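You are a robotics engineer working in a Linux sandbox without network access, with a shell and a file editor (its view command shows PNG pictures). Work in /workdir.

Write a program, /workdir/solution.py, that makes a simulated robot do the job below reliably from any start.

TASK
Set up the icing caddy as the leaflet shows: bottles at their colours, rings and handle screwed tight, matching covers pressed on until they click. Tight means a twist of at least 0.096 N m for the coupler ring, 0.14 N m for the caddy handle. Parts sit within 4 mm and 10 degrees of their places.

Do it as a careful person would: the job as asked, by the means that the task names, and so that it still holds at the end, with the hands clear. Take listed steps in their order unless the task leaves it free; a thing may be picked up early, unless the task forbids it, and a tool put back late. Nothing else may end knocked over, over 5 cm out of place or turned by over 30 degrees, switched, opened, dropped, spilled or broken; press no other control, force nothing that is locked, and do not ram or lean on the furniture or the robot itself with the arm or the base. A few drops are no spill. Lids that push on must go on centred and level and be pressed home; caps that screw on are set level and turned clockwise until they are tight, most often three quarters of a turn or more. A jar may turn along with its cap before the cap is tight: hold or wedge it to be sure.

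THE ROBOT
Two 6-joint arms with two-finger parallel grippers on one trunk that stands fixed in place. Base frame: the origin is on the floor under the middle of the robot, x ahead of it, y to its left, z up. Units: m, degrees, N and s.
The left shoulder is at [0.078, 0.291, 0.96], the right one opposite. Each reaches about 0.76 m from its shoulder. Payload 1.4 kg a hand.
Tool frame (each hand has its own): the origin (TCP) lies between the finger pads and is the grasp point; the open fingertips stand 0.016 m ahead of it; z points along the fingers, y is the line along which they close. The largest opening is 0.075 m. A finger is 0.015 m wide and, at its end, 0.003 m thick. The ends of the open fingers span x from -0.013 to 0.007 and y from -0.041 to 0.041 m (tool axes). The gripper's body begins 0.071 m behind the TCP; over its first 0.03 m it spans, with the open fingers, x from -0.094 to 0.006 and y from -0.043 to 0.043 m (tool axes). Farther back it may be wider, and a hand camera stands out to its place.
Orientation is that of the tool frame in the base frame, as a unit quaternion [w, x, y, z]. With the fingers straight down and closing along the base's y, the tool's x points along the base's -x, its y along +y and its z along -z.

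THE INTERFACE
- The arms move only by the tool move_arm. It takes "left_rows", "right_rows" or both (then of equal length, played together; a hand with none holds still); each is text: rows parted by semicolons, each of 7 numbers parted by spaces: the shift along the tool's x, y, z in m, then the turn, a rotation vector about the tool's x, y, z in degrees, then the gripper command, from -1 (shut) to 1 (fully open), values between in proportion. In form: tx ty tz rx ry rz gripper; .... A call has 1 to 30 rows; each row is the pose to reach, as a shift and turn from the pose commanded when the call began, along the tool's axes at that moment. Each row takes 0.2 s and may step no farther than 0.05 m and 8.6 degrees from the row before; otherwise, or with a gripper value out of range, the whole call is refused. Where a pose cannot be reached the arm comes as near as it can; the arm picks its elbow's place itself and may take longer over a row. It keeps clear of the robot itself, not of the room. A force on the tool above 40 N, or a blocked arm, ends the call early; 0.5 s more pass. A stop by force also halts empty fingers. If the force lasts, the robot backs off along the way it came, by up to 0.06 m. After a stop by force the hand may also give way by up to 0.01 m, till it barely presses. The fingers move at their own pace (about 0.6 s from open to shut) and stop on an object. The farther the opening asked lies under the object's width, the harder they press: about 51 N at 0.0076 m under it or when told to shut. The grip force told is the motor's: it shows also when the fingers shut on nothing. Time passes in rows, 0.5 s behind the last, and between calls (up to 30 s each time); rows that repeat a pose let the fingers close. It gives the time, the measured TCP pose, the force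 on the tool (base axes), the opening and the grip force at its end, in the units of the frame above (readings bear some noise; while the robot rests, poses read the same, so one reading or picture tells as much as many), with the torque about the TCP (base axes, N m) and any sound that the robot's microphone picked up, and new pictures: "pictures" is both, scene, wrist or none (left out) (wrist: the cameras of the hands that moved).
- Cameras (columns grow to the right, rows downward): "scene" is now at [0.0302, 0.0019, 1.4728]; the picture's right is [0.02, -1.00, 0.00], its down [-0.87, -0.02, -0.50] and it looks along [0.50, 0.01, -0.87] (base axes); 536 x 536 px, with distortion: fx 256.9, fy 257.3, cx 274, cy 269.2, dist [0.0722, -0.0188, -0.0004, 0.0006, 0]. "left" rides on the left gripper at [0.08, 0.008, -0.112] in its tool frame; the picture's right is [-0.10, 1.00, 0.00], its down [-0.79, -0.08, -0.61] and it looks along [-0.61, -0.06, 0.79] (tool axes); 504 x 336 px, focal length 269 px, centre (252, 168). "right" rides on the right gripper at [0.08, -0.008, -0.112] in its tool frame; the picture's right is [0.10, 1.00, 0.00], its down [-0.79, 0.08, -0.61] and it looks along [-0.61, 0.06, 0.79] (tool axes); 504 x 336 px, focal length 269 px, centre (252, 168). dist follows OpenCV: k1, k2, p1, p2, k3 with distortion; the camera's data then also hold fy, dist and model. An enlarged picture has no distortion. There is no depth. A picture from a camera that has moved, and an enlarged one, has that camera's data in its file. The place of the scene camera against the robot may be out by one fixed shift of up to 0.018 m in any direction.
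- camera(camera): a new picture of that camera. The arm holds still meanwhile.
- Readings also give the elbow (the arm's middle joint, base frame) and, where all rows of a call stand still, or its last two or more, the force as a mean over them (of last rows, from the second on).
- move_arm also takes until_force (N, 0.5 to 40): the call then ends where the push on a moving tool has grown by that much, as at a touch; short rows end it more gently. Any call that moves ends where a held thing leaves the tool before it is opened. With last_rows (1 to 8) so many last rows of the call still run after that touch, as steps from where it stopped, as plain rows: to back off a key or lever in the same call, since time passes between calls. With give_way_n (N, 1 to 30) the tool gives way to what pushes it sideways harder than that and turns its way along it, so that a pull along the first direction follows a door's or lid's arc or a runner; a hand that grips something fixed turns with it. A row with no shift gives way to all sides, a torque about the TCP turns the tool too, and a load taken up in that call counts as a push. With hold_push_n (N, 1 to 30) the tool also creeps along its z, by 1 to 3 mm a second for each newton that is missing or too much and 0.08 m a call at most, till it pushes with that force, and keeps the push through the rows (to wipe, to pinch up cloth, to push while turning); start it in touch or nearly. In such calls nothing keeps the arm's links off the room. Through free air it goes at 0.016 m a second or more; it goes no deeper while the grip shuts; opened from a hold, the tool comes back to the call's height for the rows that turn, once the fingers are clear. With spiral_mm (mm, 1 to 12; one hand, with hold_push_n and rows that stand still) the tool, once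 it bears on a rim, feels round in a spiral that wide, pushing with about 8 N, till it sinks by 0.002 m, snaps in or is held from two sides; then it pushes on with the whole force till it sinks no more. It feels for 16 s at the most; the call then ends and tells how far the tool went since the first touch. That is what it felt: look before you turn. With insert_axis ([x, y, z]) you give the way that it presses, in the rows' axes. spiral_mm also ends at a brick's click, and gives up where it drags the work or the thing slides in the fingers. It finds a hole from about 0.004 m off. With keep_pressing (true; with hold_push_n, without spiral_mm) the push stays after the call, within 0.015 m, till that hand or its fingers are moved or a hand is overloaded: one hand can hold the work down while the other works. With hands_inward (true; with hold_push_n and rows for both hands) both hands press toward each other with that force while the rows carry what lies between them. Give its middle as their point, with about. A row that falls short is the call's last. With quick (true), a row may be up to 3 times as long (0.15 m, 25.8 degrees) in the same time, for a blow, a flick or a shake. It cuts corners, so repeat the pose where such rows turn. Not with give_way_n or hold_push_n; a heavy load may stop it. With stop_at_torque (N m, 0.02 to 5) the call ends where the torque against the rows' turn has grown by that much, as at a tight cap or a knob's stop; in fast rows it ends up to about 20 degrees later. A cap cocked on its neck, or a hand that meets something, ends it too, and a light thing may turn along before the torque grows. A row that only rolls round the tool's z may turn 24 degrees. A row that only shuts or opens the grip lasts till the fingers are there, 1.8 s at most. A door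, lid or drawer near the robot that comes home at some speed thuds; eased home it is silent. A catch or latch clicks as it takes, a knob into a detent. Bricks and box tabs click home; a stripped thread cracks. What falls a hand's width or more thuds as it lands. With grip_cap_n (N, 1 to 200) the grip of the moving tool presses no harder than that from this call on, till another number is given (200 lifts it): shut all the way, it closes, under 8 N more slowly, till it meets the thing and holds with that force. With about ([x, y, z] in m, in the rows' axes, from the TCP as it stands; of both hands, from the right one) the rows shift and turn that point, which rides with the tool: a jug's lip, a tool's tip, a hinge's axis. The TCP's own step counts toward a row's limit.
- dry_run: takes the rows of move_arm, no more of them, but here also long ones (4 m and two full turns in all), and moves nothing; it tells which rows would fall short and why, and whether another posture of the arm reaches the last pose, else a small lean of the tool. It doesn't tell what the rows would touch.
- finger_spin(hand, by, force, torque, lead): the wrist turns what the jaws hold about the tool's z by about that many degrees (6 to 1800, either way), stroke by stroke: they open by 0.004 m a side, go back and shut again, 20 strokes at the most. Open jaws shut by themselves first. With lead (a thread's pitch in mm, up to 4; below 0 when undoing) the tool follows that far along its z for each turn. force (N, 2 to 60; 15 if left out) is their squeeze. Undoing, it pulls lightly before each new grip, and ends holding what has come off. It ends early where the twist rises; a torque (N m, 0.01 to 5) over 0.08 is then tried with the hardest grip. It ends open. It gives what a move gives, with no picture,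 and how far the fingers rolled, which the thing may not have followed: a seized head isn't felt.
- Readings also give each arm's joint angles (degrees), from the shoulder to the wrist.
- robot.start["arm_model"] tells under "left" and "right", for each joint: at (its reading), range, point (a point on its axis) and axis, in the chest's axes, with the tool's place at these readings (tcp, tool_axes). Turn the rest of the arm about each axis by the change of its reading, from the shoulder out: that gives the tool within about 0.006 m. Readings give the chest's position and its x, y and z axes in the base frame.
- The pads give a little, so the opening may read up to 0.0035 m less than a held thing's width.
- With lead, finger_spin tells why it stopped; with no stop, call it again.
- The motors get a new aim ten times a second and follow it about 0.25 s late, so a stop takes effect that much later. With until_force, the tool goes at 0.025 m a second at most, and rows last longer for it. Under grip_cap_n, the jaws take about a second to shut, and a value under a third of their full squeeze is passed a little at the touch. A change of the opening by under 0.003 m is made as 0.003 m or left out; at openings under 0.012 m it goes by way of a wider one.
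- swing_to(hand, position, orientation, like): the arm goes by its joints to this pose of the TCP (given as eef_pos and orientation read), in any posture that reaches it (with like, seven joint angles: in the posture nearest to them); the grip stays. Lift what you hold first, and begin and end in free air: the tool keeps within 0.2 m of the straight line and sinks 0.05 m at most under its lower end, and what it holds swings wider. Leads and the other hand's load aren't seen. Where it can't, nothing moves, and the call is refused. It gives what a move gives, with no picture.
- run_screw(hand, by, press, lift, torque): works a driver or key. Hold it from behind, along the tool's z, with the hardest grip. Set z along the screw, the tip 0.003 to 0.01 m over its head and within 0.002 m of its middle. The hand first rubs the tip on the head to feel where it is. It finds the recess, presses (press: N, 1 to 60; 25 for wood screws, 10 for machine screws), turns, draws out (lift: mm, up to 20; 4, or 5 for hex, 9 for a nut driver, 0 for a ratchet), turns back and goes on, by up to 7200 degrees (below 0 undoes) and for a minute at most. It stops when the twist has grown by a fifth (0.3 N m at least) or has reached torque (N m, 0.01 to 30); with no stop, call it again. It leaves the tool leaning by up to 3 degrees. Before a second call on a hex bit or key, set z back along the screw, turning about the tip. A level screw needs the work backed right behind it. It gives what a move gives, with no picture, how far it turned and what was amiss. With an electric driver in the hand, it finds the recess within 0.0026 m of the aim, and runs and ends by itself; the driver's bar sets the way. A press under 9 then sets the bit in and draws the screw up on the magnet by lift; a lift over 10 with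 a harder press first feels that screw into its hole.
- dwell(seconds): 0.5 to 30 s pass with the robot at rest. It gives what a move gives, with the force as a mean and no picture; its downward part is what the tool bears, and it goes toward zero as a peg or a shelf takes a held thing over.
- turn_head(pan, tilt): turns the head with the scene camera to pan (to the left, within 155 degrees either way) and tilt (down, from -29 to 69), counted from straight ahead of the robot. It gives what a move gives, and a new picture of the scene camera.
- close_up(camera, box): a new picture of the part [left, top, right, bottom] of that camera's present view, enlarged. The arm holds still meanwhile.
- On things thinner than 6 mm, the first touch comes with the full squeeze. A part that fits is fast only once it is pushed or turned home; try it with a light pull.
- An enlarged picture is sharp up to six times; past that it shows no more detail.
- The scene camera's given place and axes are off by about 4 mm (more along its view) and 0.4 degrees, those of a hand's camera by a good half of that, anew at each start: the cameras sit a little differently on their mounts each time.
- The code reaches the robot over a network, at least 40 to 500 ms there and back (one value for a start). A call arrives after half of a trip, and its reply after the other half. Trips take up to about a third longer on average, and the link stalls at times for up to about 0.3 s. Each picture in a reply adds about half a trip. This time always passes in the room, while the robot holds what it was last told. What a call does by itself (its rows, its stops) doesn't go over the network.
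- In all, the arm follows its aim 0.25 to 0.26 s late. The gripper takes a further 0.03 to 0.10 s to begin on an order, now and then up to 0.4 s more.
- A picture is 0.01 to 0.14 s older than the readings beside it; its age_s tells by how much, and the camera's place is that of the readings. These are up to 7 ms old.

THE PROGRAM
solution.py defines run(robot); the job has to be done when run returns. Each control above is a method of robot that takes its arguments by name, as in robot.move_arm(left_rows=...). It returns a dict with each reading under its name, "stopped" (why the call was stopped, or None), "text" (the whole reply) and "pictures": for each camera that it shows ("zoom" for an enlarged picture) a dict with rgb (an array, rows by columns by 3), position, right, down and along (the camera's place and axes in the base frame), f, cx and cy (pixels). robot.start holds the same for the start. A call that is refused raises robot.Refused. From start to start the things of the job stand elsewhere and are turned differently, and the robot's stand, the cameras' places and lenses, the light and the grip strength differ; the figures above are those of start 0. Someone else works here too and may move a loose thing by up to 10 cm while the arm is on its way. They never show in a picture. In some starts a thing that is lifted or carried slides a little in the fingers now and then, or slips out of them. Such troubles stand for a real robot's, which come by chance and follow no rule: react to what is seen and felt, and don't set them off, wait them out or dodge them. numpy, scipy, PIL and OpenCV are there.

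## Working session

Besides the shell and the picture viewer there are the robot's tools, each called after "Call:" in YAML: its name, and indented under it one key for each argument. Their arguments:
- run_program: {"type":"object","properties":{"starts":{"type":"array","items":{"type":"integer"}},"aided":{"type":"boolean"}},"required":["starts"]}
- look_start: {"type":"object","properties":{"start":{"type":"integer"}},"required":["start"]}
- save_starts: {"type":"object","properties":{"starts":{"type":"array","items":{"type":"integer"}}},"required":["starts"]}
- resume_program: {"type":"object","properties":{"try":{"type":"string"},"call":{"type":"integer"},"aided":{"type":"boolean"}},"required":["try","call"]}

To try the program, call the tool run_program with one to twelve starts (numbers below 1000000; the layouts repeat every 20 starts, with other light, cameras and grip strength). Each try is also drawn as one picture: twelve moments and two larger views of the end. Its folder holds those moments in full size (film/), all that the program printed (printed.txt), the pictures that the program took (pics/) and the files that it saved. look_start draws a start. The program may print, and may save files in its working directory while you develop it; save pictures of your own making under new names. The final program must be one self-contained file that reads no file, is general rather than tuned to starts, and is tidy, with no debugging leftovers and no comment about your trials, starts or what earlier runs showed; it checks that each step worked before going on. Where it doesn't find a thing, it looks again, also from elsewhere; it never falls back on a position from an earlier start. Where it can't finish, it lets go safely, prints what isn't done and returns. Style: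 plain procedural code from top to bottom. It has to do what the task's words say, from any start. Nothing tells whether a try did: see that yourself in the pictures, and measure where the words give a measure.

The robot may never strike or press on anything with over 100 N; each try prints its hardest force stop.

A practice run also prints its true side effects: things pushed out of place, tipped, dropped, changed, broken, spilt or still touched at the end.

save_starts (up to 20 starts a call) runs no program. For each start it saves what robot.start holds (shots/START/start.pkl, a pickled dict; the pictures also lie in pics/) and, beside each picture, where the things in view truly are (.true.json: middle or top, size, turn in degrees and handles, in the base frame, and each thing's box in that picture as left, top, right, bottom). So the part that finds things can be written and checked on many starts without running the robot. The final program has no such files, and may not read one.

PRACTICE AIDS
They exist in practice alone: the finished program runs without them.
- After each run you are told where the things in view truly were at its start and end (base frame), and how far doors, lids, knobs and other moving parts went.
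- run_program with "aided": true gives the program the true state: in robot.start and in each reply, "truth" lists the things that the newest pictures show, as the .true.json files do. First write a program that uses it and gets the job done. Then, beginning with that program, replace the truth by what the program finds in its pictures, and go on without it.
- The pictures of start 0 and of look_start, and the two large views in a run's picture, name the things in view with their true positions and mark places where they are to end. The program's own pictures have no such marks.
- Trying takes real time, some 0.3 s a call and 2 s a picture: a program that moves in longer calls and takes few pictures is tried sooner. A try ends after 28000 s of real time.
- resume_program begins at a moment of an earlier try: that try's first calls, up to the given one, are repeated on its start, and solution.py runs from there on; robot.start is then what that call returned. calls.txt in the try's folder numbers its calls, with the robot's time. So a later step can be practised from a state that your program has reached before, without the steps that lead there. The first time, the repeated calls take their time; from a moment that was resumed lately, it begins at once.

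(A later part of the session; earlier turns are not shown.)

```bash
cd /workdir && cat my/src/e_arm.py my/src/f_room.py my/src/g_look.py
```

```text
# ---------------------------------------------------------------- arm kinematics

JOINT_RANGE = np.array([[-148, -88, 2, -88, 2, -118], [173, 118, 148, 88, 178, 118]]) * DEG
UPPER_ARM, FOREARM, FOREARM_BEND, WRIST = 0.264, np.hypot(0.245, 0.06), np.arctan2(0.06, 0.245), 0.074
TOOL_LENGTH, TOOL_OFFSET, SHOULDER_OFFSET = 0.1663, 0.044, 0.02
STIFFNESS = np.array([80, 80, 80, 10, 10, 10])

# The error model: joint offsets, sag by lever, the hand camera's place and axes, the shoulder's place.
MODEL_DOUBT = np.r_[[3 * DEG] * 6, [1 * DEG] * 6, [2 * MM] * 3, [0.3 * DEG] * 3, [15 * MM] * 3]


def in_plane(swing, angle):
    """The direction that leans from the vertical by an angle, in the arm's plane."""
    return np.stack([np.cos(swing) * np.sin(angle), np.sin(swing) * np.sin(angle), np.cos(angle)], -1)


def links(sign, joints):
    """Shoulder, elbow, the forearm's end and the tool's pose at these joint angles."""
    q = np.moveaxis(joints, -1, 0)
    swing, bend = -sign * q[0], q[1] + q[2] + q[3]
    lean, roll = sign * (q[4][..., None] - np.pi / 2), -sign * q[5][..., None]
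    shoulder = np.array([0.06, 0.3 * sign, 0.96]) + SHOULDER_OFFSET * in_plane(swing, np.pi / 2 + 0 * swing)
    elbow = shoulder + UPPER_ARM * in_plane(swing, q[1])
    end = elbow + FOREARM * in_plane(swing, q[1] + q[2] - FOREARM_BEND)
    ahead, back = in_plane(swing, bend), in_plane(swing, bend + np.pi / 2)
    z = ahead * np.cos(lean) + np.cross(ahead, back) * np.sin(lean)
    x = back * np.cos(roll) + np.cross(z, back) * np.sin(roll)
    tip = end + WRIST * ahead + TOOL_LENGTH * z + TOOL_OFFSET * x
    return shoulder, elbow, end, pose(tip, np.stack([x, np.cross(z, x), z], -1))


def forward(sign, joints):
    return links(sign, joints)[3]


def solve(sign, tool, offsets=0):
    """Joint angles for tool poses, and how far they stay from the joints' ends (below zero: out of reach)."""
    x, z = tool[..., :3, 0], tool[..., :3, 2]
    wrist = tool[..., :3, 3] - TOOL_LENGTH * z - TOOL_OFFSET * x - [0.06, 0.3 * sign, 0.96]
    swing = np.arctan2(wrist[..., 1], wrist[..., 0])
    outward = z[..., 0] * np.cos(swing) + z[..., 1] * np.sin(swing)
    lean = np.arcsin(np.clip(z[..., 1] * np.cos(swing) - z[..., 0] * np.sin(swing), -1, 1))
    bend = np.pi - np.arctan2(outward, -z[..., 2])
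    out = norm(wrist[..., :2]) - SHOULDER_OFFSET - WRIST * np.sin(bend)
    rise = wrist[..., 2] - WRIST * np.cos(bend)
    stretch = (out ** 2 + rise ** 2 - UPPER_ARM ** 2 - FOREARM ** 2) / (2 * UPPER_ARM * FOREARM)
    fold = np.arccos(np.clip(stretch, -1, 1))
    lift = np.arctan2(out, rise) - np.arctan2(FOREARM * np.sin(fold), UPPER_ARM + FOREARM * np.cos(fold))
    back = in_plane(swing, bend + np.pi / 2)
    roll = np.arctan2((x * np.cross(z, back)).sum(-1), (x * back).sum(-1))
    joints = np.stack([-sign * swing, lift, fold + FOREARM_BEND, bend - lift - fold - FOREARM_BEND,
                       np.pi / 2 + sign * lean, -sign * roll], -1)
    motors = joints - offsets
    margin = np.minimum(motors - JOINT_RANGE[0], JOINT_RANGE[1] - motors).min(-1)
    return joints, np.minimum(margin, np.where(stretch < 1, (motors[..., 2] - FOREARM_BEND) / 2 - 4 * DEG, -stretch))


def jacobian(sign, joints):
    """How the tool's point (rows 0 to 2) and axes (rows 3 to 5) move with each joint."""
    here, there = forward(sign, joints)[..., None, :, :], forward(sign, joints[..., None, :] + 1e-5 * np.eye(6))
    spin = np.cross(here[..., :3, :3], there[..., :3, :3], axis=-2).sum(-1) / 2
    return np.swapaxes(np.concatenate([(there - here)[..., :3, 3], spin], -1), -1, -2) / 1e-5


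def joint_error(sign, joints, model):
    return model[:6] + model[6:12] * jacobian(sign, joints)[..., 2, :]


def true_tool(sign, motors, model):
    return shifted(forward(sign, motors + joint_error(sign, motors, model)), model[18:])


def true_camera(arm, motors, model):
    return true_tool(arm.sign, motors, model) @ arm.mount @ pose(model[12:15], turn(model[15:18]))


def tool_of(arm):
    return true_tool(arm.sign, arm.motors, arm.model)


def joints_for(arm, tool):
    return solve(arm.sign, shifted(tool, -arm.model[18:]), arm.model[:6])


def joints_of(arm):
    return joints_for(arm, tool_of(arm))[0]


def hand_axes(azimuth, tilt):
    """The fingers lean toward the azimuth by the tilt and close along a level line; the camera hangs below."""
    z, x = in_plane(azimuth, np.pi - tilt), in_plane(azimuth, 1.5 * np.pi - tilt)
    return np.stack([x, np.cross(z, x), z], -1)


# ---------------------------------------------------------------- orders to the robot

# A tremor of the aims keeps the joints from sticking; faded out, it leaves them in the middle of their friction.
TREMOR = np.array([1, 1, -1, -1, 1, 1])
FADE = np.r_[np.linspace(2.2, 0.8, 12), 0]
WEIGHTS = {"bottle": 1.6, "handle": 0.25}


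def camera_pose(data):
    axes = np.column_stack([data["right"], data["down"], data["along"]])
    return pose(data["position"], Rotation.from_matrix(axes).as_matrix())


def read_motors(reply, side):
    """The joint readings, made finer by the tool's position, which is given with more digits."""
    motors = np.delete(reply[side + "_joint angles"], 2) * DEG
    slope = jacobian(SIDES[side], motors)[:3]
    rest = reply[side + "_eef_pos"] - forward(SIDES[side], motors)[:3, 3]
    return motors + slope.T @ np.linalg.solve(slope @ slope.T + 0.05 ** 2 * np.eye(3), rest)


def make_arm(start, side):
    motors, lens, width = read_motors(start, side), start["pictures"][side], start[side + "_gripper_width"]
    return Record(side=side, sign=SIDES[side], motors=motors, aim=motors, model=np.zeros(21), lens=lens,
                  mount=inverse(forward(SIDES[side], motors)) @ camera_pose(lens), opening=width, width=width,
                  held=None, hold=None, grip=None, push=np.zeros(3), trim=np.zeros(3), retreat=None, synced=False)


def resync(arm):
    """Rows count from the commanded pose, which is known only roughly at the start and after a stop."""
    tool = forward(arm.sign, arm.aim)
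    try:
        state.robot.swing_to(hand=arm.side, position=tool[:3, 3].tolist(), like=np.insert(arm.aim / DEG, 2, 0).tolist(),
                             orientation=np.roll(Rotation.from_matrix(tool[:3, :3]).as_quat(), 1).tolist())
        arm.synced = True
    except state.robot.Refused:
        arm.synced = False


def send(arm, aims, **options):
    """Plays up to 30 joint aims as rows of move_arm. Tells whether all of them ran."""
    steps = inverse(forward(arm.sign, arm.aim)) @ forward(arm.sign, aims)
    rows = np.column_stack([steps[:, :3, 3], turn_vector(steps[:, :3, :3]) / DEG,
                            np.full(len(aims), np.clip(arm.opening / 0.0375 - 1, -1, 1))])
    text = ";".join(" ".join(f"{value:.5f}" for value in row) for row in rows)
    reply = state.robot.move_arm(**{arm.side + "_rows": text}, **options)
    cut_short = bool(reply["stopped"]) or any("out of reach" in key for key in reply)
    arm.motors, arm.width = read_motors(reply, arm.side), reply[arm.side + "_gripper_width"]
    arm.torque = np.array(reply[arm.side + "_ft_torque"])
    arm.aim = arm.motors if cut_short else aims[-1]
    state.clicks += sum(sound in str(reply.get("heard")) for sound in ("click", "snap"))
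    if cut_short:
        resync(arm)
    if arm.held and ("left the tool" in str(reply["stopped"]) or arm.width < arm.hold.width - 7 * MM):
        part, arm.held, arm.push = arm.held, None, np.zeros(3)
        part.pose, state.slipped = None, part
        raise Trouble(f"the {name(part)} slipped out of the fingers")
    return not cut_short


def subdivide(sign, aims, pace):
    """Puts rows between the aims so that no step is longer than the pace allows (1 is the robot's limit)."""
    rows = []
    for start, end in zip(aims[:-1], aims[1:]):
        tools = forward(sign, np.linspace(start, end, 9))
        shift = norm(np.diff(tools[:, :3, 3], axis=0)).max() / 0.05
        spin = norm(turn_vector(tools[1:, :3, :3] @ np.swapaxes(tools[:-1, :3, :3], 1, 2))).max() / (8.6 * DEG)
        rows += list(np.linspace(start, end, int(8 * max(shift, spin) / pace) + 2)[1:])
    return np.array(rows)


def follow(arm, path, push=(0, 0, 0), fade=True, **options):
    """Takes the arm through true joint angles, a row each, while its push on the work grows to the given one."""
    slopes = jacobian(arm.sign, path)
    errors = joint_error(arm.sign, path - joint_error(arm.sign, path - arm.model[:6], arm.model), arm.model)
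    forces = np.linspace(arm.push, push, len(path) + 1)[1:] + UP * WEIGHTS.get(arm.held and arm.held.kind, 0)
    aims = path - errors + (forces[:, None] @ slopes[:, :3])[:, 0] / STIFFNESS
    friction = (np.array([0.33, 0.25, 0.7, 0.6, 0.45, 0.33]) + 1.5 * abs(slopes[:, 2]) * np.eye(6)[1]) * DEG
    lead = np.clip(np.diff(np.vstack([joints_of(arm), path]), axis=0) / friction, -1, 1)
    beat = (-1) ** np.arange(len(path) + len(FADE))[:, None] * TREMOR
    rows = aims + friction * (lead + 1.5 * (1 - abs(lead)) * beat[:len(path)])
    arm.push = np.array(push, float)
    for first in range(0, len(path), 16):
        last = min(first + 16, len(path)) - 1
        if fade and last == len(path) - 1:
            ending = aims[last] + friction[last] * FADE[:, None] * beat[len(path):]
        else:
            ending = aims[last] + friction[last] * lead[last]
        batch = np.clip(np.vstack([rows[first:last + 1], ending]), JOINT_RANGE[0] + DEG, JOINT_RANGE[1] - DEG)
        batch = subdivide(arm.sign, np.vstack([arm.aim, batch]), 0.97)
        if not all(send(arm, batch[k:k + 30], **options) for k in range(0, len(batch), 30)):
            arm.push = np.zeros(3)
            return False
    return True


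def line(start, end, step):
    """Tool poses on the straight way from one pose to another."""
    spin = turn_vector(end[:3, :3] @ start[:3, :3].T)
    count = int(max(norm(end[:3, 3] - start[:3, 3]), norm(spin) * 0.2) / step) + 1
    share = np.arange(1, count + 1)[:, None] / count
    return pose(start[:3, 3] + share * (end[:3, 3] - start[:3, 3]), turn(share * spin) @ start[:3, :3])


def trace(arm, tools, **options):
    joints, margin = joints_for(arm, shifted(tools, arm.trim))
    if margin.min() < -3 * DEG:
        raise Trouble("a move is out of reach")
    if not follow(arm, joints, **options):
        raise Hindered(f"the {arm.side} hand was stopped")


def glide(arm, tool, step=6 * MM, **options):
    trace(arm, line(tool_of(arm), tool, step), **options)


def reach(arm, tool, within=1.2 * MM):
    """Glides to a pose in free air and trims the aim by what is left over."""
    for _ in range(3):
        glide(arm, tool)
        rest = (tool - tool_of(arm))[:3, 3]
        if norm(rest) > 9 * MM:
            raise Hindered(f"something is in the way of the {arm.side} hand")
        arm.trim = np.clip(arm.trim + 0.6 * rest, -4 * MM, 4 * MM)
        if norm(rest) < within:
            break
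    say("  reach", _, -rest / MM, round(norm(turn_vector(tool_of(arm)[:3, :3] @ tool[:3, :3].T)) / DEG, 2))
# ---------------------------------------------------------------- clearance and routes

PARKED = np.array([-20, -15, 75, 70, 90, 0]) * DEG
FINGER_SKIN = np.vstack([piece.skin for piece in FINGER])
PALM_SKIN = np.vstack([piece.skin for piece in PALM] + [CAMERA_SKIN])
FAR = 30 * MM


def thing(kind, shape, frame=None, colour=None):
    return Record(kind=kind, shape=shape, pose=frame, colour=colour, seat=None, fast=False, perched=False,
                  failed=[], shoves=[], tries=0, rises=0)


def name(part):
    return f"{part.colour} {part.kind}" if part.colour else part.kind


def everything(*but):
    """All things that stand still, but for the given ones."""
    held = [arm.held for arm in state.arms]
    return [one for one in state.fixtures + state.parts
            if one.pose is not None and not any(one is other for other in held + list(but))]


def gaps(points, things, floor=True):
    """How far each point (poses by points by 3) stays from the table and the things, up to FAR."""
    out = np.minimum(points[..., 2] - state.table, FAR) if floor else np.full(points.shape[:2], FAR)
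    low, high = points.min(1) - FAR, points.max(1) + FAR
    for one in things:
        corners = apply(one.pose, one.shape.corners)
        first, last = corners.min(0), corners.max(0)
        rows = np.flatnonzero(((low < last) & (high > first)).all(1))
        row, column = np.nonzero((abs(points[rows] - (first + last) / 2) < (last - first) / 2 + FAR).all(2))
        near = rows[row], column
        for planes in placed(one.shape.hulls, one.pose):
            out[near] = np.minimum(out[near], (points[near] @ planes[:, :3].T + planes[:, 3]).max(1))
    return out


def finger_frames(opening):
    return [pose((0, side * opening / 2, 0), np.diag([1, side, 1])) for side in (1, -1)]


def hand_skin(opening):
    return np.vstack([apply(frame, FINGER_SKIN) for frame in finger_frames(opening)] + [PALM_SKIN])


def hand_hulls(arm):
    tool = tool_of(arm)
    fingers = [placed([piece.planes for piece in FINGER], tool @ frame) for frame in finger_frames(arm.width)]
    return fingers[0] + fingers[1] + placed([piece.planes for piece in PALM[:2]], tool)


def hand_room(tools, opening, things, floor=True):
    """The hand's clearance at each tool pose; its far parts count as a little thicker than they are."""
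    skin = hand_skin(opening)
    return np.concatenate([(gaps(apply(tools[k:k + 200], skin), things, floor) - 0.02 * norm(skin)).min(1)
                           for k in range(0, len(tools), 200)] + [np.zeros(0)])


def wrist_skin(sign, joints):
    swing, bend = -sign * joints[:, 0], joints[:, 1:4].sum(1)
    ahead, out = in_plane(swing, bend), in_plane(swing, bend - np.pi / 2)
    middle = links(sign, joints)[2] + WRIST * ahead
    return apply(pose(middle, np.stack([ahead, np.cross(out, ahead), out], -1)), WRIST_SKIN)


def arm_room(arm, joints, things):
    """The clearance of the wrist from the things, and of the hand from the upper arm and the robot's body."""
    shoulder, elbow, end, tool = links(arm.sign, joints - arm.model[:6])
    hand = apply(tool, np.array([CAMERA_PLACE, [0, 0, 0], [-TOOL_OFFSET, 0, -TOOL_LENGTH]]))
    way = unit(elbow - shoulder)[:, None]
    share = np.clip(((hand - shoulder[:, None]) * way).sum(2, keepdims=True), -0.1, UPPER_ARM)
    from_arm = norm(hand - shoulder[:, None] - share * way)[:, :2].min(1) - 0.085
    x, y, z = np.concatenate([hand, end[:, None]], 1).T
    from_body = np.maximum(x - 0.205, np.minimum(arm.sign * y - 0.2, z - 0.935)).min(0)
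    from_things = gaps(wrist_skin(arm.sign, joints) + arm.model[18:], things).min(1) - 8 * MM
    return np.min([from_arm, from_body, from_things], axis=0)


def room_at(arm, joints, things):
    tools = shifted(forward(arm.sign, joints), arm.model[18:])
    room = np.minimum(hand_room(tools, arm.width, things), arm_room(arm, joints, things))
    if arm.held:
        room = np.minimum(room, gaps(apply(tools @ arm.grip, arm.held.shape.skin), things).min(1))
    return room


def route(arm, goal):
    """Joint waypoints to the goal that keep clear of everything, by the shortest of many detours."""
    ends, things, random = np.array([joints_of(arm), goal]), everything(), np.random.default_rng(0)
    end_room, end_tips = room_at(arm, ends, things), forward(arm.sign, ends)[:, :3, 3]

    def slack(joints):
        away = norm(forward(arm.sign, joints)[:, None, :3, 3] - end_tips)
        return room_at(arm, joints, things) - np.minimum((end_room - 1 * MM + 0.15 * away).min(1), 20 * MM)

    def allowed(joints):
        return ((joints > JOINT_RANGE[0] + 8 * DEG) & (joints < JOINT_RANGE[1] - 8 * DEG)).all(-1)

    def climb(joints, count):
        """Small steps that take the hand up and out of a tight spot."""
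        steps = joints + 7 * DEG * unit(random.normal(size=(150, 6)))
        step = steps[(forward(arm.sign, steps)[:, 2, 3] + 10 * np.minimum(slack(steps), 0) + allowed(steps)).argmax()]
        return [joints] + climb(step, count - 1) if count else [joints]

    best, best_slack = None, -8 * MM
    for count in (0, 4, 8):
        out, back = (climb(end, count) for end in ends)
        detours = [[]]
        for share in np.linspace(0.05, 1, 12):
            for high in (PARKED, PARKED + np.array([0, 0, -10, -40, 0, 0]) * DEG):
                first, second = (end + share * (high - end) * [0, 1, 1, 1, 0.3, 0.3] for end in (out[-1], back[-1]))
                detours += [[first], [second], [(first + second) / 2], [first, second]]
        detours += [[via + random.normal(0, 6 * DEG, 6) for via in vias] for vias in detours[1:] * 2]
        paths = [np.array(out + vias + back[::-1]) for vias in detours if all(map(allowed, vias))]
        for path in sorted(paths, key=lambda path: norm(np.diff(path, axis=0)).sum()):
            least = slack(subdivide(arm.sign, path, 0.3)).min()
            if least > best_slack:
                best, best_slack = path[1:], least
            if least >= 0:
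                return best
        if best_slack > -4 * MM:
            break
    if best is None:
        raise Trouble("no free way for the arm")
    return best


def travel(arm, goal, fade=True):
    arm.trim = np.zeros(3)
    if not arm.synced:
        resync(arm)
    if not follow(arm, subdivide(arm.sign, np.vstack([joints_of(arm), route(arm, goal)]), 0.6), fade=fade):
        raise Trouble(f"the {arm.side} arm was stopped on its way")


def other_than(arm):
    return state.arms[arm is state.arms[0]]


def park(arm):
    if abs(joints_of(arm) - PARKED).max() > 8 * DEG:
        travel(arm, PARKED, fade=False)


# ---------------------------------------------------------------- looking, and learning the arms' errors

def zoom_box(lens, frame, point, half):
    """The part of a camera's view that holds a ball round the point."""
    local = apply(inverse(frame), point)
    size = np.array(lens["rgb"].shape[1::-1])
    centre = local[:2] / local[2] * lens["f"] + [lens["cx"], lens["cy"]]
    reach = np.clip(half * lens["f"] * norm(local) / local[2] ** 2, size.min() / 12, size.min() / 2) * size / size.min()
    centre = np.clip(centre, reach, size - reach)
    return [int(value) for value in np.r_[centre - reach, centre + reach]]


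def head_look(point, half):
    box = zoom_box(state.head, state.head_error @ camera_pose(state.head), point, half)
    data = state.robot.close_up(camera="scene", box=box)["pictures"]["zoom"]
    blockers = sum(map(hand_hulls, state.arms), [])
    return make_picture(data, state.head_error @ camera_pose(data), "scene", blockers)


def hand_look(arm, point, half):
    box = zoom_box(arm.lens, true_camera(arm, arm.motors, arm.model), point, half)
    data = state.robot.close_up(camera=arm.side, box=box)["pictures"]["zoom"]
    arm.motors = solve(arm.sign, camera_pose(data) @ inverse(arm.mount))[0]
    return make_picture(data, true_camera(arm, arm.motors, arm.model), arm.side, hand_hulls(arm))


def hulls_of(things):
    return sum((placed(one.shape.hulls, one.pose) for one in things), [])


def level(frame):
    return pose(frame[:3, 3], turn(between(frame[:3, 2], UP)) @ frame[:3, :3])


def find_caddy():
    """Finds the caddy with the head camera, and sets that camera's pose right by it."""
    for pan in (0, 15, -15):
        state.head = state.robot.turn_head(pan=pan, tilt=55)["pictures"]["scene"]
        state.head_error = np.eye(4)
        wide = head_look(np.array([0.5, 0.5 * np.tan(pan * DEG), 0.8]), 0.3)
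        frames = [pose((x, y, 0.8), turn(UP * yaw * DEG)) for x in np.arange(0.3, 0.75, 0.1)
                  for y in np.arange(-0.3, 0.35, 0.1) for yaw in range(-32, 33, 4)]
        fits = [fit([wide], CADDY, frame, doubt(20, 1)) for frame in best_scans(wide, CADDY, frames, 0.06, 4, 2)]
        found = max(fits, key=lambda one: one.support)
        found = fit([head_look(found.pivot, 0.12)], CADDY, found.pose, doubt(10, 1))
        if found.support > 0.5:
            state.caddy.pose = level(found.pose)
            state.head_error = state.caddy.pose @ inverse(found.pose)
            state.table = found.pose[2, 3] - CADDY_HEIGHT - TRAY_HEIGHT
            return
    raise Trouble("the caddy was not found")


def views_of(arm, target, count):
    """Joint angles, as unlike as may be, from which the hand camera sees all round the target."""
    low, high = np.array([[-15, -20, 45, -20, 32, -95], [75, 55, 125, 75, 148, 95]]) * DEG
    joints = np.random.default_rng(1).uniform(low, high, (80000, 6))
    tools = forward(arm.sign, joints)
    cameras = tools @ arm.mount
    x, y, z = apply(inverse(cameras), target[None])[:, 0].T
    in_view = (abs(x / z) < 0.4) & (abs(y / z + 0.18) < 0.18) & (abs(z - 0.32) < 0.1)
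    from_above = unit(cameras[:, :3, 3] - target)[:, 2] > 0.5
    joints = joints[in_view & from_above & (tools[:, 2, 3] > target[2] + 0.17)]
    joints = joints[room_at(arm, joints, everything()) > 20 * MM]
    chosen = [joints[norm(joints - np.median(joints, axis=0)).argmin()]] if len(joints) else []
    while len(chosen) < min(count, len(joints)):
        chosen.append(joints[norm((joints[:, None] - np.array(chosen)) * [2, 1.5, 1.5, 1, 1, 1]).min(1).argmax()])
    return chosen


def learn(arm):
    """Fits the arm's error model to all its sightings of the caddy."""
    motors, seen, expected, weights = (np.array(column) for column in zip(*arm.sightings))

    def misfit(scaled):
        error = expected[:, 0] @ inverse(true_camera(arm, motors, scaled * MODEL_DOUBT)) @ expected[:, 1]
        change = np.column_stack([(error - seen)[:, :3, 3], turn_vector(error[:, :3, :3] @ seen[:, :3, :3].mT)])
        return np.r_[(weights @ change[..., None]).ravel(), scaled]

    arm.model = least_squares(misfit, arm.model / MODEL_DOUBT, loss="soft_l1", f_scale=2).x * MODEL_DOUBT


def sight_caddy(arm):
    caddy = state.caddy.pose
    picture = hand_look(arm, caddy[:3, 3], 0.12 if arm.sightings else 0.16)
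    eye, look = picture.pose[:3, 3], unit(caddy[:3, 3] - picture.pose[:3, 3])
    frames = [turned(caddy, look * roll * DEG, eye) for roll in range(-8, 9, 2)]
    others = screens(state.caddy)
    fits = [fit([picture], CADDY, frame, doubt(20, 5), 6 * MM, others, frame[:3, 3])
            for frame in best_scans(picture, CADDY, frames, 0.05, 2, 4) + [caddy]]
    found = max(fits, key=lambda one: one.support)
    if found.support > 0.45 and found.count > 120:
        weights = inverse(np.linalg.cholesky(found.doubt + doubt(0.3, 0.05)))
        arm.sightings.append((arm.motors, found.pose, [picture.pose, caddy], weights))
        learn(arm)
        note_white(picture)


def calibrate(arm):
    arm.sightings = []
    views = views_of(arm, state.caddy.pose[:3, 3], 18)
    while views and len(arm.sightings) < 12:
        nearest = norm(np.array(views[:12 - len(arm.sightings)]) - joints_of(arm)).argmin() if arm.sightings else 0
        travel(arm, views.pop(nearest))
        sight_caddy(arm)
    park(arm)
    if len(arm.sightings) < 6:
        raise Trouble(f"the {arm.side} hand's camera does not find the caddy")
```

```bash
cd /workdir && cat my/src/h_find.py
```

```text
# ---------------------------------------------------------------- finding the things on the table

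COLOURS = ("red", "yellow", "green", "blue")
# Hue and its spread in degrees, the range of saturation, the range of brightness against the tray's.
PAINTS = {"red": (0, 14, 0.42, 1, 0.2, 9), "yellow": (50, 14, 0.53, 1, 0.2, 9), "green": (130, 35, 0.27, 1, 0.2, 9),
          "blue": (212, 25, 0.4, 1, 0.2, 9), "handle": (8, 17, 0.15, 0.7, 0, 0.95), "brush": (0, 181, -1, 0.3, 0, 0.65),
          "ring": (0, 181, -1, 2, 0, 0.8), "tip": (0, 181, -1, 2, 0, 9)}
# The tilts in degrees at which a part comes to rest.
RESTS = {"bottle": (0, 52, 64, 77, 90), "handle": (0, 82, 87, 93), "cover": (0, 90, 180), "ring": (0, 90, 180),
         "brush": (0, 90), "tip": (0, 108)}
TWO_FACED = ("ring", "cover")
FOUND = 0.38


def over(fixture, points, inset):
    local = apply(inverse(fixture.pose), points)
    return (abs(local[..., :2]) < fixture.shape.corners.max(0)[:2] - inset).all(-1)


def ground(points, inset=0):
    """The height of what lies under the points: the table, the tray or the caddy."""
    return state.table + TRAY_HEIGHT * over(state.tray, points, inset) + CADDY_HEIGHT * over(state.caddy, points, inset)


def settle(shape, frame, way=UP):
    """Moves the frame along the given way till the shape rests on the ground."""
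    for _ in range(2):
        points = apply(frame, shape.edges[:, :3])
        under = ground(frame[:3, 3]) if abs(frame[2, 2]) > 0.995 else ground(points, 3 * MM)
        frame = shifted(frame, way / way[2] * (under - points[:, 2]).max())
    return frame


def silhouette(picture, pieces, frame, grow=0):
    mask = np.zeros(picture.lab.shape[:2], np.uint8)
    for piece in pieces:
        pixels = np.clip(project(picture, apply(frame, piece)) - 0.5, -9000, 9000)
        cv2.fillConvexPoly(mask, cv2.convexHull(np.int32(pixels * 16)), 1, shift=4)
    return (cv2.dilate if grow > 0 else cv2.erode)(mask, np.ones((3, 3)), iterations=abs(grow)) > 0


def note_white(picture):
    """Takes the tray's grey as the measure of this camera's colours."""
    bare = silhouette(picture, TRAY.pieces, state.tray.pose) & ~silhouette(picture, CADDY.pieces, state.caddy.pose)
    if bare.mean() > 0.04:
        state.white[picture.camera] = np.median(picture.rgb[bare], axis=0)


def painted(picture, paint):
    centre, spread, dull, vivid, dark, bright = PAINTS[paint]
    white = state.white.get(picture.camera, state.white["scene"])
    hue, saturation, value = cv2.split(cv2.cvtColor(picture.rgb / white, cv2.COLOR_RGB2HSV))
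    return ((abs((hue - centre + 180) % 360 - 180) < spread) & (dull < saturation) & (saturation < vivid)
            & (dark < value) & (value < bright))


def find_tray(picture):
    """Finds the tray under the caddy, and with it the brush's holder and the handle's peg."""
    centre = state.caddy.pose[:3, 3] - UP * CADDY_HEIGHT
    frames = [pose(centre, turn(UP * yaw * DEG)) for yaw in np.arange(-12, 12.1, 0.5)]
    frame = best_scans(picture, TRAY, frames, 0.08, 1)[0]
    state.tray.pose = fit([picture], TRAY, frame, doubt([5, 5, 0.01], [0.01, 0.01, 1])).pose
    state.holder.pose, state.peg.pose = state.tray.pose @ pose([HOLDER_PLACE, PEG_PLACE])


def find_fixtures():
    """Finds the tray and the leaflet, and reads the colour of each socket's label."""
    caddy = state.caddy.pose
    wide = head_look(apply(caddy, [0.15, 0, 0]), 0.42)
    find_tray(wide)
    frames = [pose((caddy[0, 3] + x, caddy[1, 3], state.table), turn(UP * yaw * DEG) @ turn([0, 30 * DEG, 0]))
              for x in (0.2, 0.24, 0.28) for yaw in range(-20, 21)]
    fits = [fit([wide], LEAFLET, frame, doubt([20, 20, 1], [0.1, 2, 3]), 6 * MM, pivot=frame[:3, 3])
            for frame in best_scans(wide, LEAFLET, frames, 0.08, 6)]
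    state.leaflet.pose = max(fits, key=lambda one: one.support).pose
    note_white(wide)
    labels = project(wide, apply(caddy, LABELS))
    shares = [sample(painted(wide, colour).astype(np.float32), labels) for colour in COLOURS]
    state.sockets = dict(zip(COLOURS, SOCKETS[linear_sum_assignment(shares, maximize=True)[1]]))


def rest_axes(kind):
    """The ways in which a part may stand or lie."""
    count = int(150 * SHAPES[kind].size ** 0.5)
    axes = []
    for tilt in RESTS[kind]:
        rolls = range(0, 90, 15) if kind == "bottle" and not tilt else (0,)
        axes += [turn(UP * azimuth) @ turn([0, tilt * DEG, 0]) @ turn(UP * roll * DEG) for roll in rolls
                 for azimuth in np.linspace(0, 2 * np.pi, count if tilt % 180 else 1, endpoint=False)]
    return np.array(axes)


def rest_doubt(part, frame, shift):
    """How far a part at rest may be from where it is expected. A round part has no spin to find."""
    upright = abs(frame[2, 2]) > 0.999
    tilt = 0.3 if upright else shift
    return (doubt([shift, shift, 1 if upright else shift / 3], 0)
            + doubt(0, [tilt, tilt, 8 if part.kind == "bottle" else 0.1], frame[:3, :3]))


def screens(*but):
    """What may hide a part; the tray is lowered a little so that it does not hide the foot of what stands on it."""
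    return (hulls_of([one for one in everything(*but) if one.kind not in ("tray", "stand", "peg")])
            + placed(TRAY.hulls, shifted(state.tray.pose, -2.5 * MM * UP)))


def judge(picture, part, frame, shift=8):
    """Fits the part to the picture, starting at the frame, and marks it for its edges and its paint."""
    shape, eye = part.shape, picture.pose[:3, 3]
    found = fit([picture], shape, frame, rest_doubt(part, frame, shift), 5 * MM, screens(part))
    found.pose = settle(shape, found.pose, found.pivot - eye)
    found.seen = found.count / len(outline(shape, found.pose, eye))
    misses = sum(kind == part.kind and norm(point - found.pivot) < 12 * MM for kind, point in state.misses)
    found.mark = found.support * min(found.seen / 0.6, 1) * 0.8 ** misses
    if part.kind == "tip":
        found.mark *= np.interp(abs(tilt_of(found.pose) / DEG - np.array(RESTS["tip"])).min(), [2, 6], [1, 0.8])
    if part.kind == "ring" and tilt_of(found.pose) > 45 * DEG:
        found.mark *= 0.85
    if part.colour or part.kind == "handle":
        mask, body = painted(picture, part.colour or part.kind), silhouette(picture, shape.pieces[:1], found.pose)
        halo = silhouette(picture, shape.pieces, found.pose, 7) & ~silhouette(picture, shape.pieces, found.pose, 3)
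        found.mark *= min(mask[body].sum() / (0.6 * body.sum() + 1), 1) * (1 - mask[halo].sum() / (halo.sum() + 1))
    return found


def flipped(part, frame):
    return frame @ pose(2 * part.shape.middle, turn([np.pi, 0, 0]))


def either_way(picture, part, found, margin):
    """A ring or a cover looks much the same from both ends; the other way round must be better by the margin."""
    if part.kind in TWO_FACED:
        other = judge(picture, part, flipped(part, found.pose))
        return other if other.mark > found.mark + margin else found
    return found


def unexplained(picture, part):
    """The pixels that no known thing accounts for."""
    taken = np.zeros(picture.lab.shape[:2], bool)
    for one in everything(part):
        if one.kind not in ("tray", "stand", "holder") and (one.kind, part.kind) != ("leaflet", "bottle"):
            taken |= silhouette(picture, one.shape.pieces, one.pose, 2)
    rim = np.zeros(taken.shape, np.uint8)
    for pixel in visible_edges(picture, TRAY, state.tray.pose, [])[1]:
        cv2.circle(rim, pixel.astype(int), 3, 1, -1)
    return ~taken & (rim == 0)


def guesses(picture, part, spots, radius):
    """Scores and frames of the part's best outlines round each of the spots."""
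    shape, eye = part.shape, picture.pose[:3, 3]
    free = unexplained(picture, part)
    mask = painted(picture, part.colour or part.kind) & free
    near_paint = cv2.dilate(mask.astype(np.float32), np.ones((5, 5))) if part.kind != "ring" else 1
    field = edge_field(picture, 1.5) * np.float32(free * (0.35 + 0.65 * near_paint))[..., None]
    axes, results = rest_axes(part.kind), []
    for spot in spots:
        scale = picture.f / norm(spot - eye)
        left, top = np.maximum(project(picture, spot + UP * shape.size / 2) - radius * scale, 0).astype(int)
        area = mask[top:, left:][:int(2 * radius * scale), :int(2 * radius * scale)].sum() / scale ** 2
        if area < min(0.45 * shape.size, 0.025 if part.colour else 0.011) ** 2:
            continue
        frames = pose(spot - axes @ shape.middle, axes)
        frames[:, 2, 3] += ground(spot) - apply(frames, shape.corners)[..., 2].min(1)
        results += [scan(picture, field, shape, frame, radius) for frame in frames]
    return [(score, picture, frame) for score, frame in results]


def search(part, pictures):
    """Looks for a part all over the table, leaving out what is known to be something else."""
    spots = np.mgrid[-0.24:0.34:0.08, -0.36:0.37:0.08, -0.03:0:1].reshape(3, -1).T + state.caddy.pose[:3, 3]
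    offsets = np.array([abs(project(picture, spots) / picture.lab.shape[1::-1] - 0.5).max(1) for picture in pictures])
    results = []
    for index, picture in enumerate(pictures):
        results += guesses(picture, part, spots[(offsets.argmin(0) == index) & (offsets[index] < 0.55)], 0.045)
    best, tried = Record(mark=0), np.full((1, 6), np.inf)
    for _, picture, frame in sorted(results, key=lambda r: -r[0]):
        middle = apply(frame, part.shape.middle)
        key = np.r_[middle / part.shape.size * 3, frame[:3, 2] * 5]
        on_table = (abs(apply(inverse(state.tray.pose), middle)[:2]) < [0.27, 0.38]).all()
        if on_table and len(tried) <= 24 and norm(tried - key).min() > 1:
            tried = np.vstack([tried, key])
            found = judge(picture, part, settle(part.shape, frame, middle - picture.pose[:3, 3]))
            if found.mark > 0.7 * best.mark:
                best = max(best, either_way(picture, part, found, 0), key=lambda one: one.mark)
    return best


def track_caddy(picture, screen=()):
    """Follows the caddy, with all that sits in it, if it has been pushed."""
    before, others = state.caddy.pose, screens(state.caddy) + list(screen)
    prior = doubt([5, 5, 0.01], [0.01, 0.01, 3])
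    found = fit([picture], CADDY, before, prior, 5 * MM, others)
    if found.support < 0.45:
        frames = best_scans(picture, CADDY, [spun(before, yaw * DEG) for yaw in range(-30, 31, 3)], 0.11, 3)
        found = max([found] + [fit([picture], CADDY, frame, prior) for frame in frames], key=lambda one: one.support)
    say("  caddy", round(found.support, 2), found.count, (found.pose - before)[:3, 3] / MM, round(turn_vector(found.pose[:3, :3] @ before[:3, :3].T)[2] / DEG, 2))
    if found.support > 0.45:
        state.caddy.pose, change = found.pose, found.pose @ inverse(before)
        for part in state.parts:
            if part.seat:
                part.pose, part.seat.pose = change @ part.pose, change @ part.seat.pose


def tiles():
    return [state.caddy.pose[:3, 3] + [x, y, 0] for x in (-0.12, 0.16) for y in (-0.27, 0, 0.27)]


def survey():
    """Checks in the head camera that each loose part is where it was, and looks for those that are not."""
    for arm in state.arms:
        park(arm)
    before = state.caddy.pose[:3, 3]
    track_caddy(head_look(before, 0.15))
    if norm(state.caddy.pose[:3, 3] - before) > 5 * MM:
        find_tray(head_look(before + [0.15, 0, 0], 0.42))
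    picture_of = functools.cache(lambda index: head_look(tiles()[index], 0.2))
    missing = []
    for part in state.parts:
        if part.seat or part.perched:
            continue
        if part.pose is None:
            missing.append((part, None))
            continue
        picture = picture_of(norm(tiles() - apply(part.pose, part.shape.middle)).argmin())
        found = either_way(picture, part, judge(picture, part, part.pose), 0.12)
        if found.mark > FOUND:
            part.pose = found.pose
        else:
            say("check", name(part), round(found.mark, 2), round(found.seen, 2))
            faint = found.mark > 0.2 or found.support > 0.55 or found.seen < 0.4
            missing.append((part, part.pose if faint else None))
    for part, _ in missing:
        part.pose = None
    for part, faint in missing:
        found = search(part, [picture_of(index) for index in range(len(tiles()))])
        part.pose = found.pose if found.mark > FOUND + 0.1 * (faint is not None) else faint
        say("search", name(part), round(found.mark, 2), part.pose is not None and (part.pose[:3, 3], tilt_of(part.pose) // DEG))


def look_around(part):
    """Looks for a part with the hand cameras, from several places over the table."""
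    best = Record(mark=0)
    for spot in tiles():
        arm, other = state.arms if spot[1] > 0 else state.arms[::-1]
        for joints in views_of(arm, spot - UP * 30 * MM, 2):
            park(other)
            travel(arm, joints)
            best = max(best, search(part, [hand_look(arm, spot - UP * 30 * MM, 0.17)]), key=lambda one: one.mark)
            say("around", name(part), round(best.mark, 2))
            if best.mark > 0.6:
                return best.pose
    if best.mark < FOUND:
        raise Trouble(f"the {name(part)} was not found")
    return best.pose
```

```bash
cd /workdir && cat my/src/i_plan.py
```

```text
# ---------------------------------------------------------------- choosing grips

# Where a part is taken, in mm: height on its axis, width there, the pad's point that lies on the axis
# (ahead of the TCP); then the grip's cost, and whether it serves to fit the part or only to move it about.
HOLDS = {"brush": [(58, 9.6, 4, 0, True), (58, 9.6, 15, 1.5, True), (70, 9.6, 15, 2, True)],
         "bottle": [(50, 41, 5, 0, True), (62, 41, 8, 0.7, True), (35, 41, 4, 0.7, False),
                    (18, 41, 9, 2.5, False), (92, 28.4, 6, 3, False)],
         "tip": [(13.5, 23.6, 8, 0, True), (12, 23.6, 12, 1.5, True), (9, 24.5, 13.5, 2.5, False)],
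         "ring": [(10, 37.4, 10, 0, True), (6, 37.4, 10, 1, False)],
         "cover": [(27, 31, 3, 0, True), (27, 31, 8, 0.4, True), (27, 31, 12, 1.5, True),
                   (11, 31, 9, 2, False)],
         "handle": [(150, 30.6, 4, 0, True), (150, 30.6, 9, 0.7, True), (95, 15, 8, 0, False), (95, 15, 12, 1, False)]}
SPINS = pose(axes=turn(np.outer(np.arange(0, 360, 15) * DEG, UP)))
PLAY, SKEW_PLAY = 11 * MM, 12 * MM
LIFT = 35 * MM * UP
NEVER = 1e3


@functools.cache
def grips_for(kind):
    """The tool's poses in the part's frame; the fingers come at any angle in a plane through its axis."""
    shape, grips = SHAPES[kind], []

    def add(axes, height, width, depth, cost, fitting):
        tool = pose(UP * height * MM - axes @ [0.5 * MM, 0, depth * MM], axes)
        back = 32 * MM - apply(inverse(tool), shape.corners)[:, 2].min()
        grips.append(Record(tool=tool, width=width * MM, cost=cost, fitting=fitting, back=min(back, 0.11),
                            flat=kind == "bottle" and width > 40))

    for height, width, depth, cost, fitting in HOLDS[kind]:
        for angle in range(-160, 161, 10):
            awkward = min((abs(angle) - 35) ** 2 / 1000, 1.2) + 0.7 * (angle < 0)
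            add(hand_axes(0, angle * DEG), height, width, depth, cost + awkward, fitting and abs(angle) <= 70)
    if kind == "cover":
        for angle, spin, depth in itertools.product((90, -90), (0, 5, 10), (5, 11)):
            add(turn(UP * spin * DEG) @ turn([angle * DEG, 0, 0]), 20, 40, depth, 1 + depth / 10, False)
    itself = [thing(kind, shape, np.eye(4))]
    return [grip for grip in grips
            if gaps(apply(grip.tool[None], hand_skin(grip.width)), itself, floor=False).min() > -1.5 * MM]


def backed(tools, distance):
    return tools @ pose(-np.multiply.outer(distance, UP))


def stances(arm, grips, frame, onward, things=None):
    """The cost of each grip at each spin round a part; without things only reach and the ground count."""
    tools = frame @ SPINS @ np.array([grip.tool for grip in grips])[:, None]
    square = np.arange(len(SPINS)) % (len(SPINS) // 4) == 0
    widths = np.array([grip.width for grip in grips])
    downward = (tools[..., 2, 2] < -0.25) & ((abs(tools[..., 2, 1]) < 0.55) | (widths[:, None] <= 0))
    rows, columns = np.nonzero(downward & np.array([square | (not grip.flat) for grip in grips]))
    here = tools[rows, columns]
    ways = np.stack([here, shifted(here, onward), backed(here, np.array([grip.back for grip in grips])[rows])])
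    joints, margin = joints_for(arm, ways)
    margin = margin.min(0)
    cost = (2 * np.exp(-margin / (6 * DEG)) + 0.3 * (joints[0, :, 5] / (90 * DEG)) ** 2
            + 0.5 * (joints[0, :, 4] / (60 * DEG) - 1.5) ** 2 + 4 * here[:, 2, 1] ** 2)
    room = np.where(margin > 3 * DEG, FAR, -FAR)
    for width in np.unique(widths):
        which = np.flatnonzero((widths[rows] == width) & (room > 0))
        skin = hand_skin(width + PLAY)
        heights = here[which, 2, :3] @ skin.T + here[which, 2, 3:] - 0.02 * norm(skin)
        over_ground = heights.min(1) - (ground(frame[:3, 3]) if things is None else state.table)
        room[which] = np.where(over_ground > 0, over_ground, -FAR)
        which = which[over_ground > 0]
        if things is not None and len(which):
            room[which] = things_room(arm, ways[:, which], joints[:, which], width + PLAY, things)
    costs = np.full(tools.shape[:2], NEVER)
    costs[rows, columns] = np.where(room > -5 * MM, cost + 2.5 * np.exp(-room / (2 * MM)), NEVER)
    return costs, tools


def things_room(arm, ways, joints, opening, things):
    """The clearance on the way in and out. Fixed things must stay clear; loose ones may be brushed at a cost."""
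    loose = [one for one in things if one.kind in SHAPES and one.seat is None]
    fixed = [one for one in things if not any(one is other for other in loose)]
    tools = np.concatenate([ways, pose((ways[:1, :, :3, 3] + ways[2:, :, :3, 3]) / 2, ways[0, :, :3, :3])])
    firm, soft = (hand_room(tools.reshape(-1, 4, 4), opening, group).reshape(4, -1).min(0) for group in (fixed, loose))
    firm = np.minimum(firm, arm_room(arm, joints.reshape(-1, 6), things).reshape(3, -1).min(0))
    return np.where(firm > 0.5 * MM, np.minimum(firm, soft), -FAR)


def free_frames(part, tilts=None):
    """Poses on free ground in which the part could be put down, standing or lying, or at the given tilts."""
    things = [one for one in everything(part) if one.kind != "tray"]
    grid = np.mgrid[-0.22:0.2:0.02, -0.33:0.34:0.02, 0:1].reshape(3, -1).T + state.caddy.pose[:3, 3]
    grid[:, 2] = ground(grid)
    frames = []
    for tilt in tilts or {"tip": (0, 108), "handle": (86.5,), "brush": (90,)}.get(part.kind, (0, 90)):
        radius = part.shape.size if tilt else part.shape.corners[:, 0].max()
        rim = in_plane(np.linspace(0, 2 * np.pi, 16), np.full(16, np.pi / 2))
        even = (ground(grid[:, None] + rim * (radius + 5 * MM)) == grid[:, 2:]).all(1)
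        around = grid[:, None] + np.vstack([rim * radius, rim * (radius + 25 * MM), rim * radius / 2]) + UP * 10 * MM
        room = np.where(even, gaps(around, things, floor=False).min(1), -1)
        for _ in range(8):
            spot = grid[(room - 0.02 * abs(grid[:, 0] - 0.36)).argmax()]
            if room.max() < -12 * MM:
                break
            room[norm(grid - spot) < 0.09] = -1
            for azimuth in range(0, 360, 30) if tilt else (0, 30, 60) if part.kind == "bottle" else (0,):
                axes = turn(UP * azimuth * DEG) @ turn([0, tilt * DEG, 0])
                frames.append(settle(part.shape, pose(spot - axes @ part.shape.middle, axes)))
    return frames


def free_turns(arm, grips, part, frame):
    """For each grip and spin, how far the hand can go clockwise round the part from there."""
    near = [Record(tool=grip.tool, width=grip.width + 3 * MM, back=5 * MM, flat=False) for grip in grips]
    free = stances(arm, near, frame, 5 * MM * UP, everything(part))[0] < 2.2
    steps = np.cumprod([np.roll(free, k, axis=1) for k in range(len(SPINS))], axis=0).sum(0)
    return (steps - 1) * 2 * np.pi / len(SPINS)


def view_room(arm, tools, point):
    """How far the hand and the forearm stay from the head camera's line of sight to the point."""
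    eye = (state.head_error @ camera_pose(state.head))[:3, 3]
    elbow, end = links(arm.sign, joints_for(arm, tools)[0])[1:3]
    forearm = np.linspace(elbow, end, 8, axis=1) + arm.model[18:]
    wrist = apply(tools, np.array([[-TOOL_OFFSET, 0, -TOOL_LENGTH]]))
    hand, limb = (norm(np.cross(points - eye, unit(point - eye))).min(1)
                  for points in (apply(tools, hand_skin(30 * MM)), np.concatenate([forearm, wrist], 1)))
    return np.minimum(hand, limb - 50 * MM)


def taking_costs(arm, grips, frame, things):
    """As stances, where a part lies. A lying part may also be taken askew by its sides, which turns it straight."""
    results = [stances(arm, grips, frame, LIFT, things)]
    if 60 * DEG < tilt_of(frame) < 120 * DEG:
        wide = [Record(**{**vars(grip), "width": grip.width + SKEW_PLAY}) for grip in grips]
        by_ends = np.array([[abs(grip.tool[2, 1]) > 0.7] for grip in grips])
        for skew in (-22 * DEG, 22 * DEG):
            pivot = apply(frame, UP * np.median([grip.tool[2, 3] for grip in grips]))
            costs, tools = stances(arm, wide, turned(frame, UP * skew, pivot), LIFT, things)
            results.append((costs + 3 + NEVER * by_ends, tools))
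    return [np.concatenate(column, axis=1) for column in zip(*results)]


def fitting_costs(arm, grips, part, seat):
    """As stances, at the seat. The handle's foot has to stay in sight of the head camera."""
    costs, tools = stances(arm, grips, seat.pose, seat.lift * UP, everything(part))
    costs[[not grip.fitting for grip in grips]] = NEVER
    if part.kind == "handle":
        room = view_room(arm, tools[costs < NEVER], apply(seat.pose, UP * 20 * MM))
        costs[costs < NEVER] += np.where(room > 18 * MM, 0, NEVER)
    return costs, tools


def failures(part, arm, grip):
    return sum(side == arm.side and tool[:3, 2] @ grip.tool[:3, 2] > 0.95 for side, tool in part.failed)


def plan(part, seat):
    """The first leg of the cheapest way to the seat, with stops on the table where the grip has to change, if any."""
    grips, things = grips_for(part.kind), everything(part)
    frames, exact = [part.pose, seat.pose], [True, True]

    def rate(index):
        results = [taking_costs(arm, grips, part.pose, things) if index == 0 else
                   fitting_costs(arm, grips, part, seat) if index == 1 else
                   stances(arm, grips, frames[index], LIFT, things if exact[index] else None) for arm in state.arms]
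        return np.array([costs for costs, _ in results]), results[0][1]

    rated = [rate(0), rate(1)]
    if rated[1][0].min() >= NEVER:
        raise Trouble(f"there is no room to fit the {name(part)}")
    penalty = np.array([3 + grip.cost + 1.5 * failures(part, arm, grip) for arm in state.arms for grip in grips])
    while True:
        best = np.array([costs.min(2).ravel() for costs, _ in rated], np.float32)
        legs = np.array([(row + penalty + best).min(1) for row in best])
        total, before = dijkstra(legs, indices=1, return_predecessors=True)
        path = [0]
        while path[-1] != 1:
            path.append(before[path[-1]])
        rough = [index for index in path if not exact[index]]
        if len(frames) == 2 and total[0] > 8 and (more := free_frames(part)):
            frames, exact = frames + more, exact + [False] * len(more)
            rated += [rate(index) for index in range(2, len(frames))]
        elif total[0] >= NEVER:
            return None
        elif rough:
            exact[rough[0]] = True
            rated[rough[0]] = rate(rough[0])
        else:
            break
    side, index = divmod((best[0] + penalty + best[path[1]]).argmin(), len(grips))
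    pick, put = (rated[k][1][index, rated[k][0][side, index].argmin()] for k in path[:2])
    say("PLAN", name(part), state.arms[side].side, round(np.arctan2(grips[index].tool[0, 2], -grips[index].tool[2, 2]) / DEG), round(total[0], 1), len(path) - 1, joints_for(state.arms[side], pick)[0] // DEG, joints_for(state.arms[side], put)[0] // DEG)
    askew = rated[0][0][side, index].argmin() >= len(SPINS)
    return Record(arm=state.arms[side], grip=grips[index], pick=pick, put=put, frame=frames[path[1]],
                  last=path[1] == 1, play=SKEW_PLAY * askew)


def present_grip(arm):
    return Record(tool=inverse(arm.grip), width=arm.hold.width, back=arm.hold.back, flat=arm.hold.flat)


def spare_place(arm):
    """The tool's pose and the part's, for putting the held part down as it lies in the fingers, at worst aslant."""
    grips = [present_grip(arm)]
    for tilts in (None, (70, 110), (45, 135), (20, 0, 180)):
        frames = free_frames(arm.held, tilts)
        for drop in np.array([0, 5, 10, 20]) * MM:
            raised = sorted((shifted(frame, UP * drop) for frame in frames),
                            key=lambda frame: stances(arm, grips, frame, LIFT)[0].min())
            for frame in raised[:20]:
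                costs, tools = stances(arm, grips, frame, LIFT, everything())
                if costs.min() < 6:
                    return tools[0, costs.argmin()], frame
    raise Trouble(f"there is no place to put the {name(arm.held)} down")


# Stances for pushing, round the fingertips. A hand that is rolled far, to reach farther, keeps its fingers together.
PUSHERS = [Record(tool=backed(pose(axes=hand_axes(0, tilt * DEG) @ turn(UP * roll * DEG)), 16 * MM),
                  width=-10 * MM * (abs(roll) > 20), back=45 * MM, flat=False)
           for tilt in range(10, 71, 5) for roll in range(-60, 61, 20)]


def pushed(part, shift):
    """Where a push takes a part; a lying tip rolls round its point."""
    across = np.cross(UP, part.pose[:3, 2])
    sideways = shift @ across * (part.kind == "tip")
    rolled = turned(part.pose, -UP * np.arctan(sideways / (35 * MM)), apply(part.pose, UP * 54 * MM))
    return shifted(rolled, shift - sideways * across)


def ease_at(part, frame):
    """What it would cost to take the part if it lay there, flat on a side; with no grip, how far off it is."""
    axis, across = frame[:3, 2], np.cross(UP, frame[:3, 2])
    if norm(across) > 0.5:
        frame = pose(frame[:3, 3], np.column_stack([np.cross(unit(across), axis), unit(across), axis]))
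    frame, grips = settle(part.shape, frame), grips_for(part.kind)
    cost = min(taking_costs(arm, grips, frame, everything(part))[0].min() for arm in state.arms)
    from_shoulder = norm([frame[0, 3] - 0.06, abs(frame[1, 3]) - 0.3])
    return min(cost, 8) + np.interp(from_shoulder, [0.2, 0.42, 0.62, 0.82], [6, 0, 6, 36])


def pushes(part, start, way, run_up):
    """Pushes of several lengths from the start: each one's cost, arm, stance, tool pose and shift."""
    things, worst = everything(part), 0
    for length in np.array([25, 50, 75]) * MM:
        end = pushed(part, way * length)
        on_table = (abs((inverse(state.tray.pose) @ end)[:2, 3]) < [0.3, 0.35]).all()
        if not on_table or gaps(apply(end[None], part.shape.skin) + UP * 3 * MM, things, floor=False).min() < 0:
            return
        push = way * length + run_up
        rated = [stances(arm, PUSHERS, start, push, things) for arm in state.arms]
        worst, tools = np.maximum(worst, [costs for costs, _ in rated]), rated[0][1]
        for side, index, spin in zip(*np.nonzero(worst < NEVER)):
            way_in = backed(tools[index, spin], np.array([0, 15, 30]) * MM)
            if hand_room(way_in, PUSHERS[index].width + 20 * MM, [part], floor=False).min() < 2 * MM:
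                worst[side, index, spin] = NEVER
        if worst.min() >= NEVER:
            return
        side, index, spin = np.unravel_index(worst.argmin(), worst.shape)
        yield worst.min() + ease_at(part, end), state.arms[side], PUSHERS[index], tools[index, spin], push


def best_shove(part):
    """The arm, the hand's stance and the push that bring a part to where it is easier to take."""
    skin, middle, options = apply(part.pose, part.shape.skin), apply(part.pose, part.shape.middle), []
    low = ground(middle) + np.clip(middle[2] - ground(middle), 12 * MM, 18 * MM)
    for way in in_plane(np.arange(0, 360, 30) * DEG, np.full(12, np.pi / 2)):
        # A part that could roll off is best pushed lengthwise; a bottle crosswise, so that it falls on a side.
        crosswise = abs(way @ np.cross(UP, part.pose[:3, 2])) * {"bottle": -1, "tip": 0}.get(part.kind, 1)
        extra = 2 * crosswise + 2 * sum(way @ earlier > 0.8 for earlier in part.shoves)
        # Where the fingers cannot get behind the part, they rake over its top.
        for height, run_up, risk in ((low, way * 18 * MM, 0), (skin[:, 2].max() - 5 * MM, (way * 8 - UP * 9) * MM, 6)):
            start = pose(np.r_[middle[:2], height] + way * ((skin - middle) @ way).min() - run_up)
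            options += [(cost + extra + risk, *rest) for cost, *rest in pushes(part, start, way, run_up)]
    if not options:
        raise Trouble(f"neither a grip nor a push reaches the {name(part)}")
    say("SHOVE", name(part), [(round(o[0], 1), o[1].side, (o[4] / MM).round()[:2].tolist(), round(o[3][2, 3] / MM)) for o in sorted(options, key=lambda o: o[0])[:4]])
    return min(options, key=lambda option: option[0])[1:]
```

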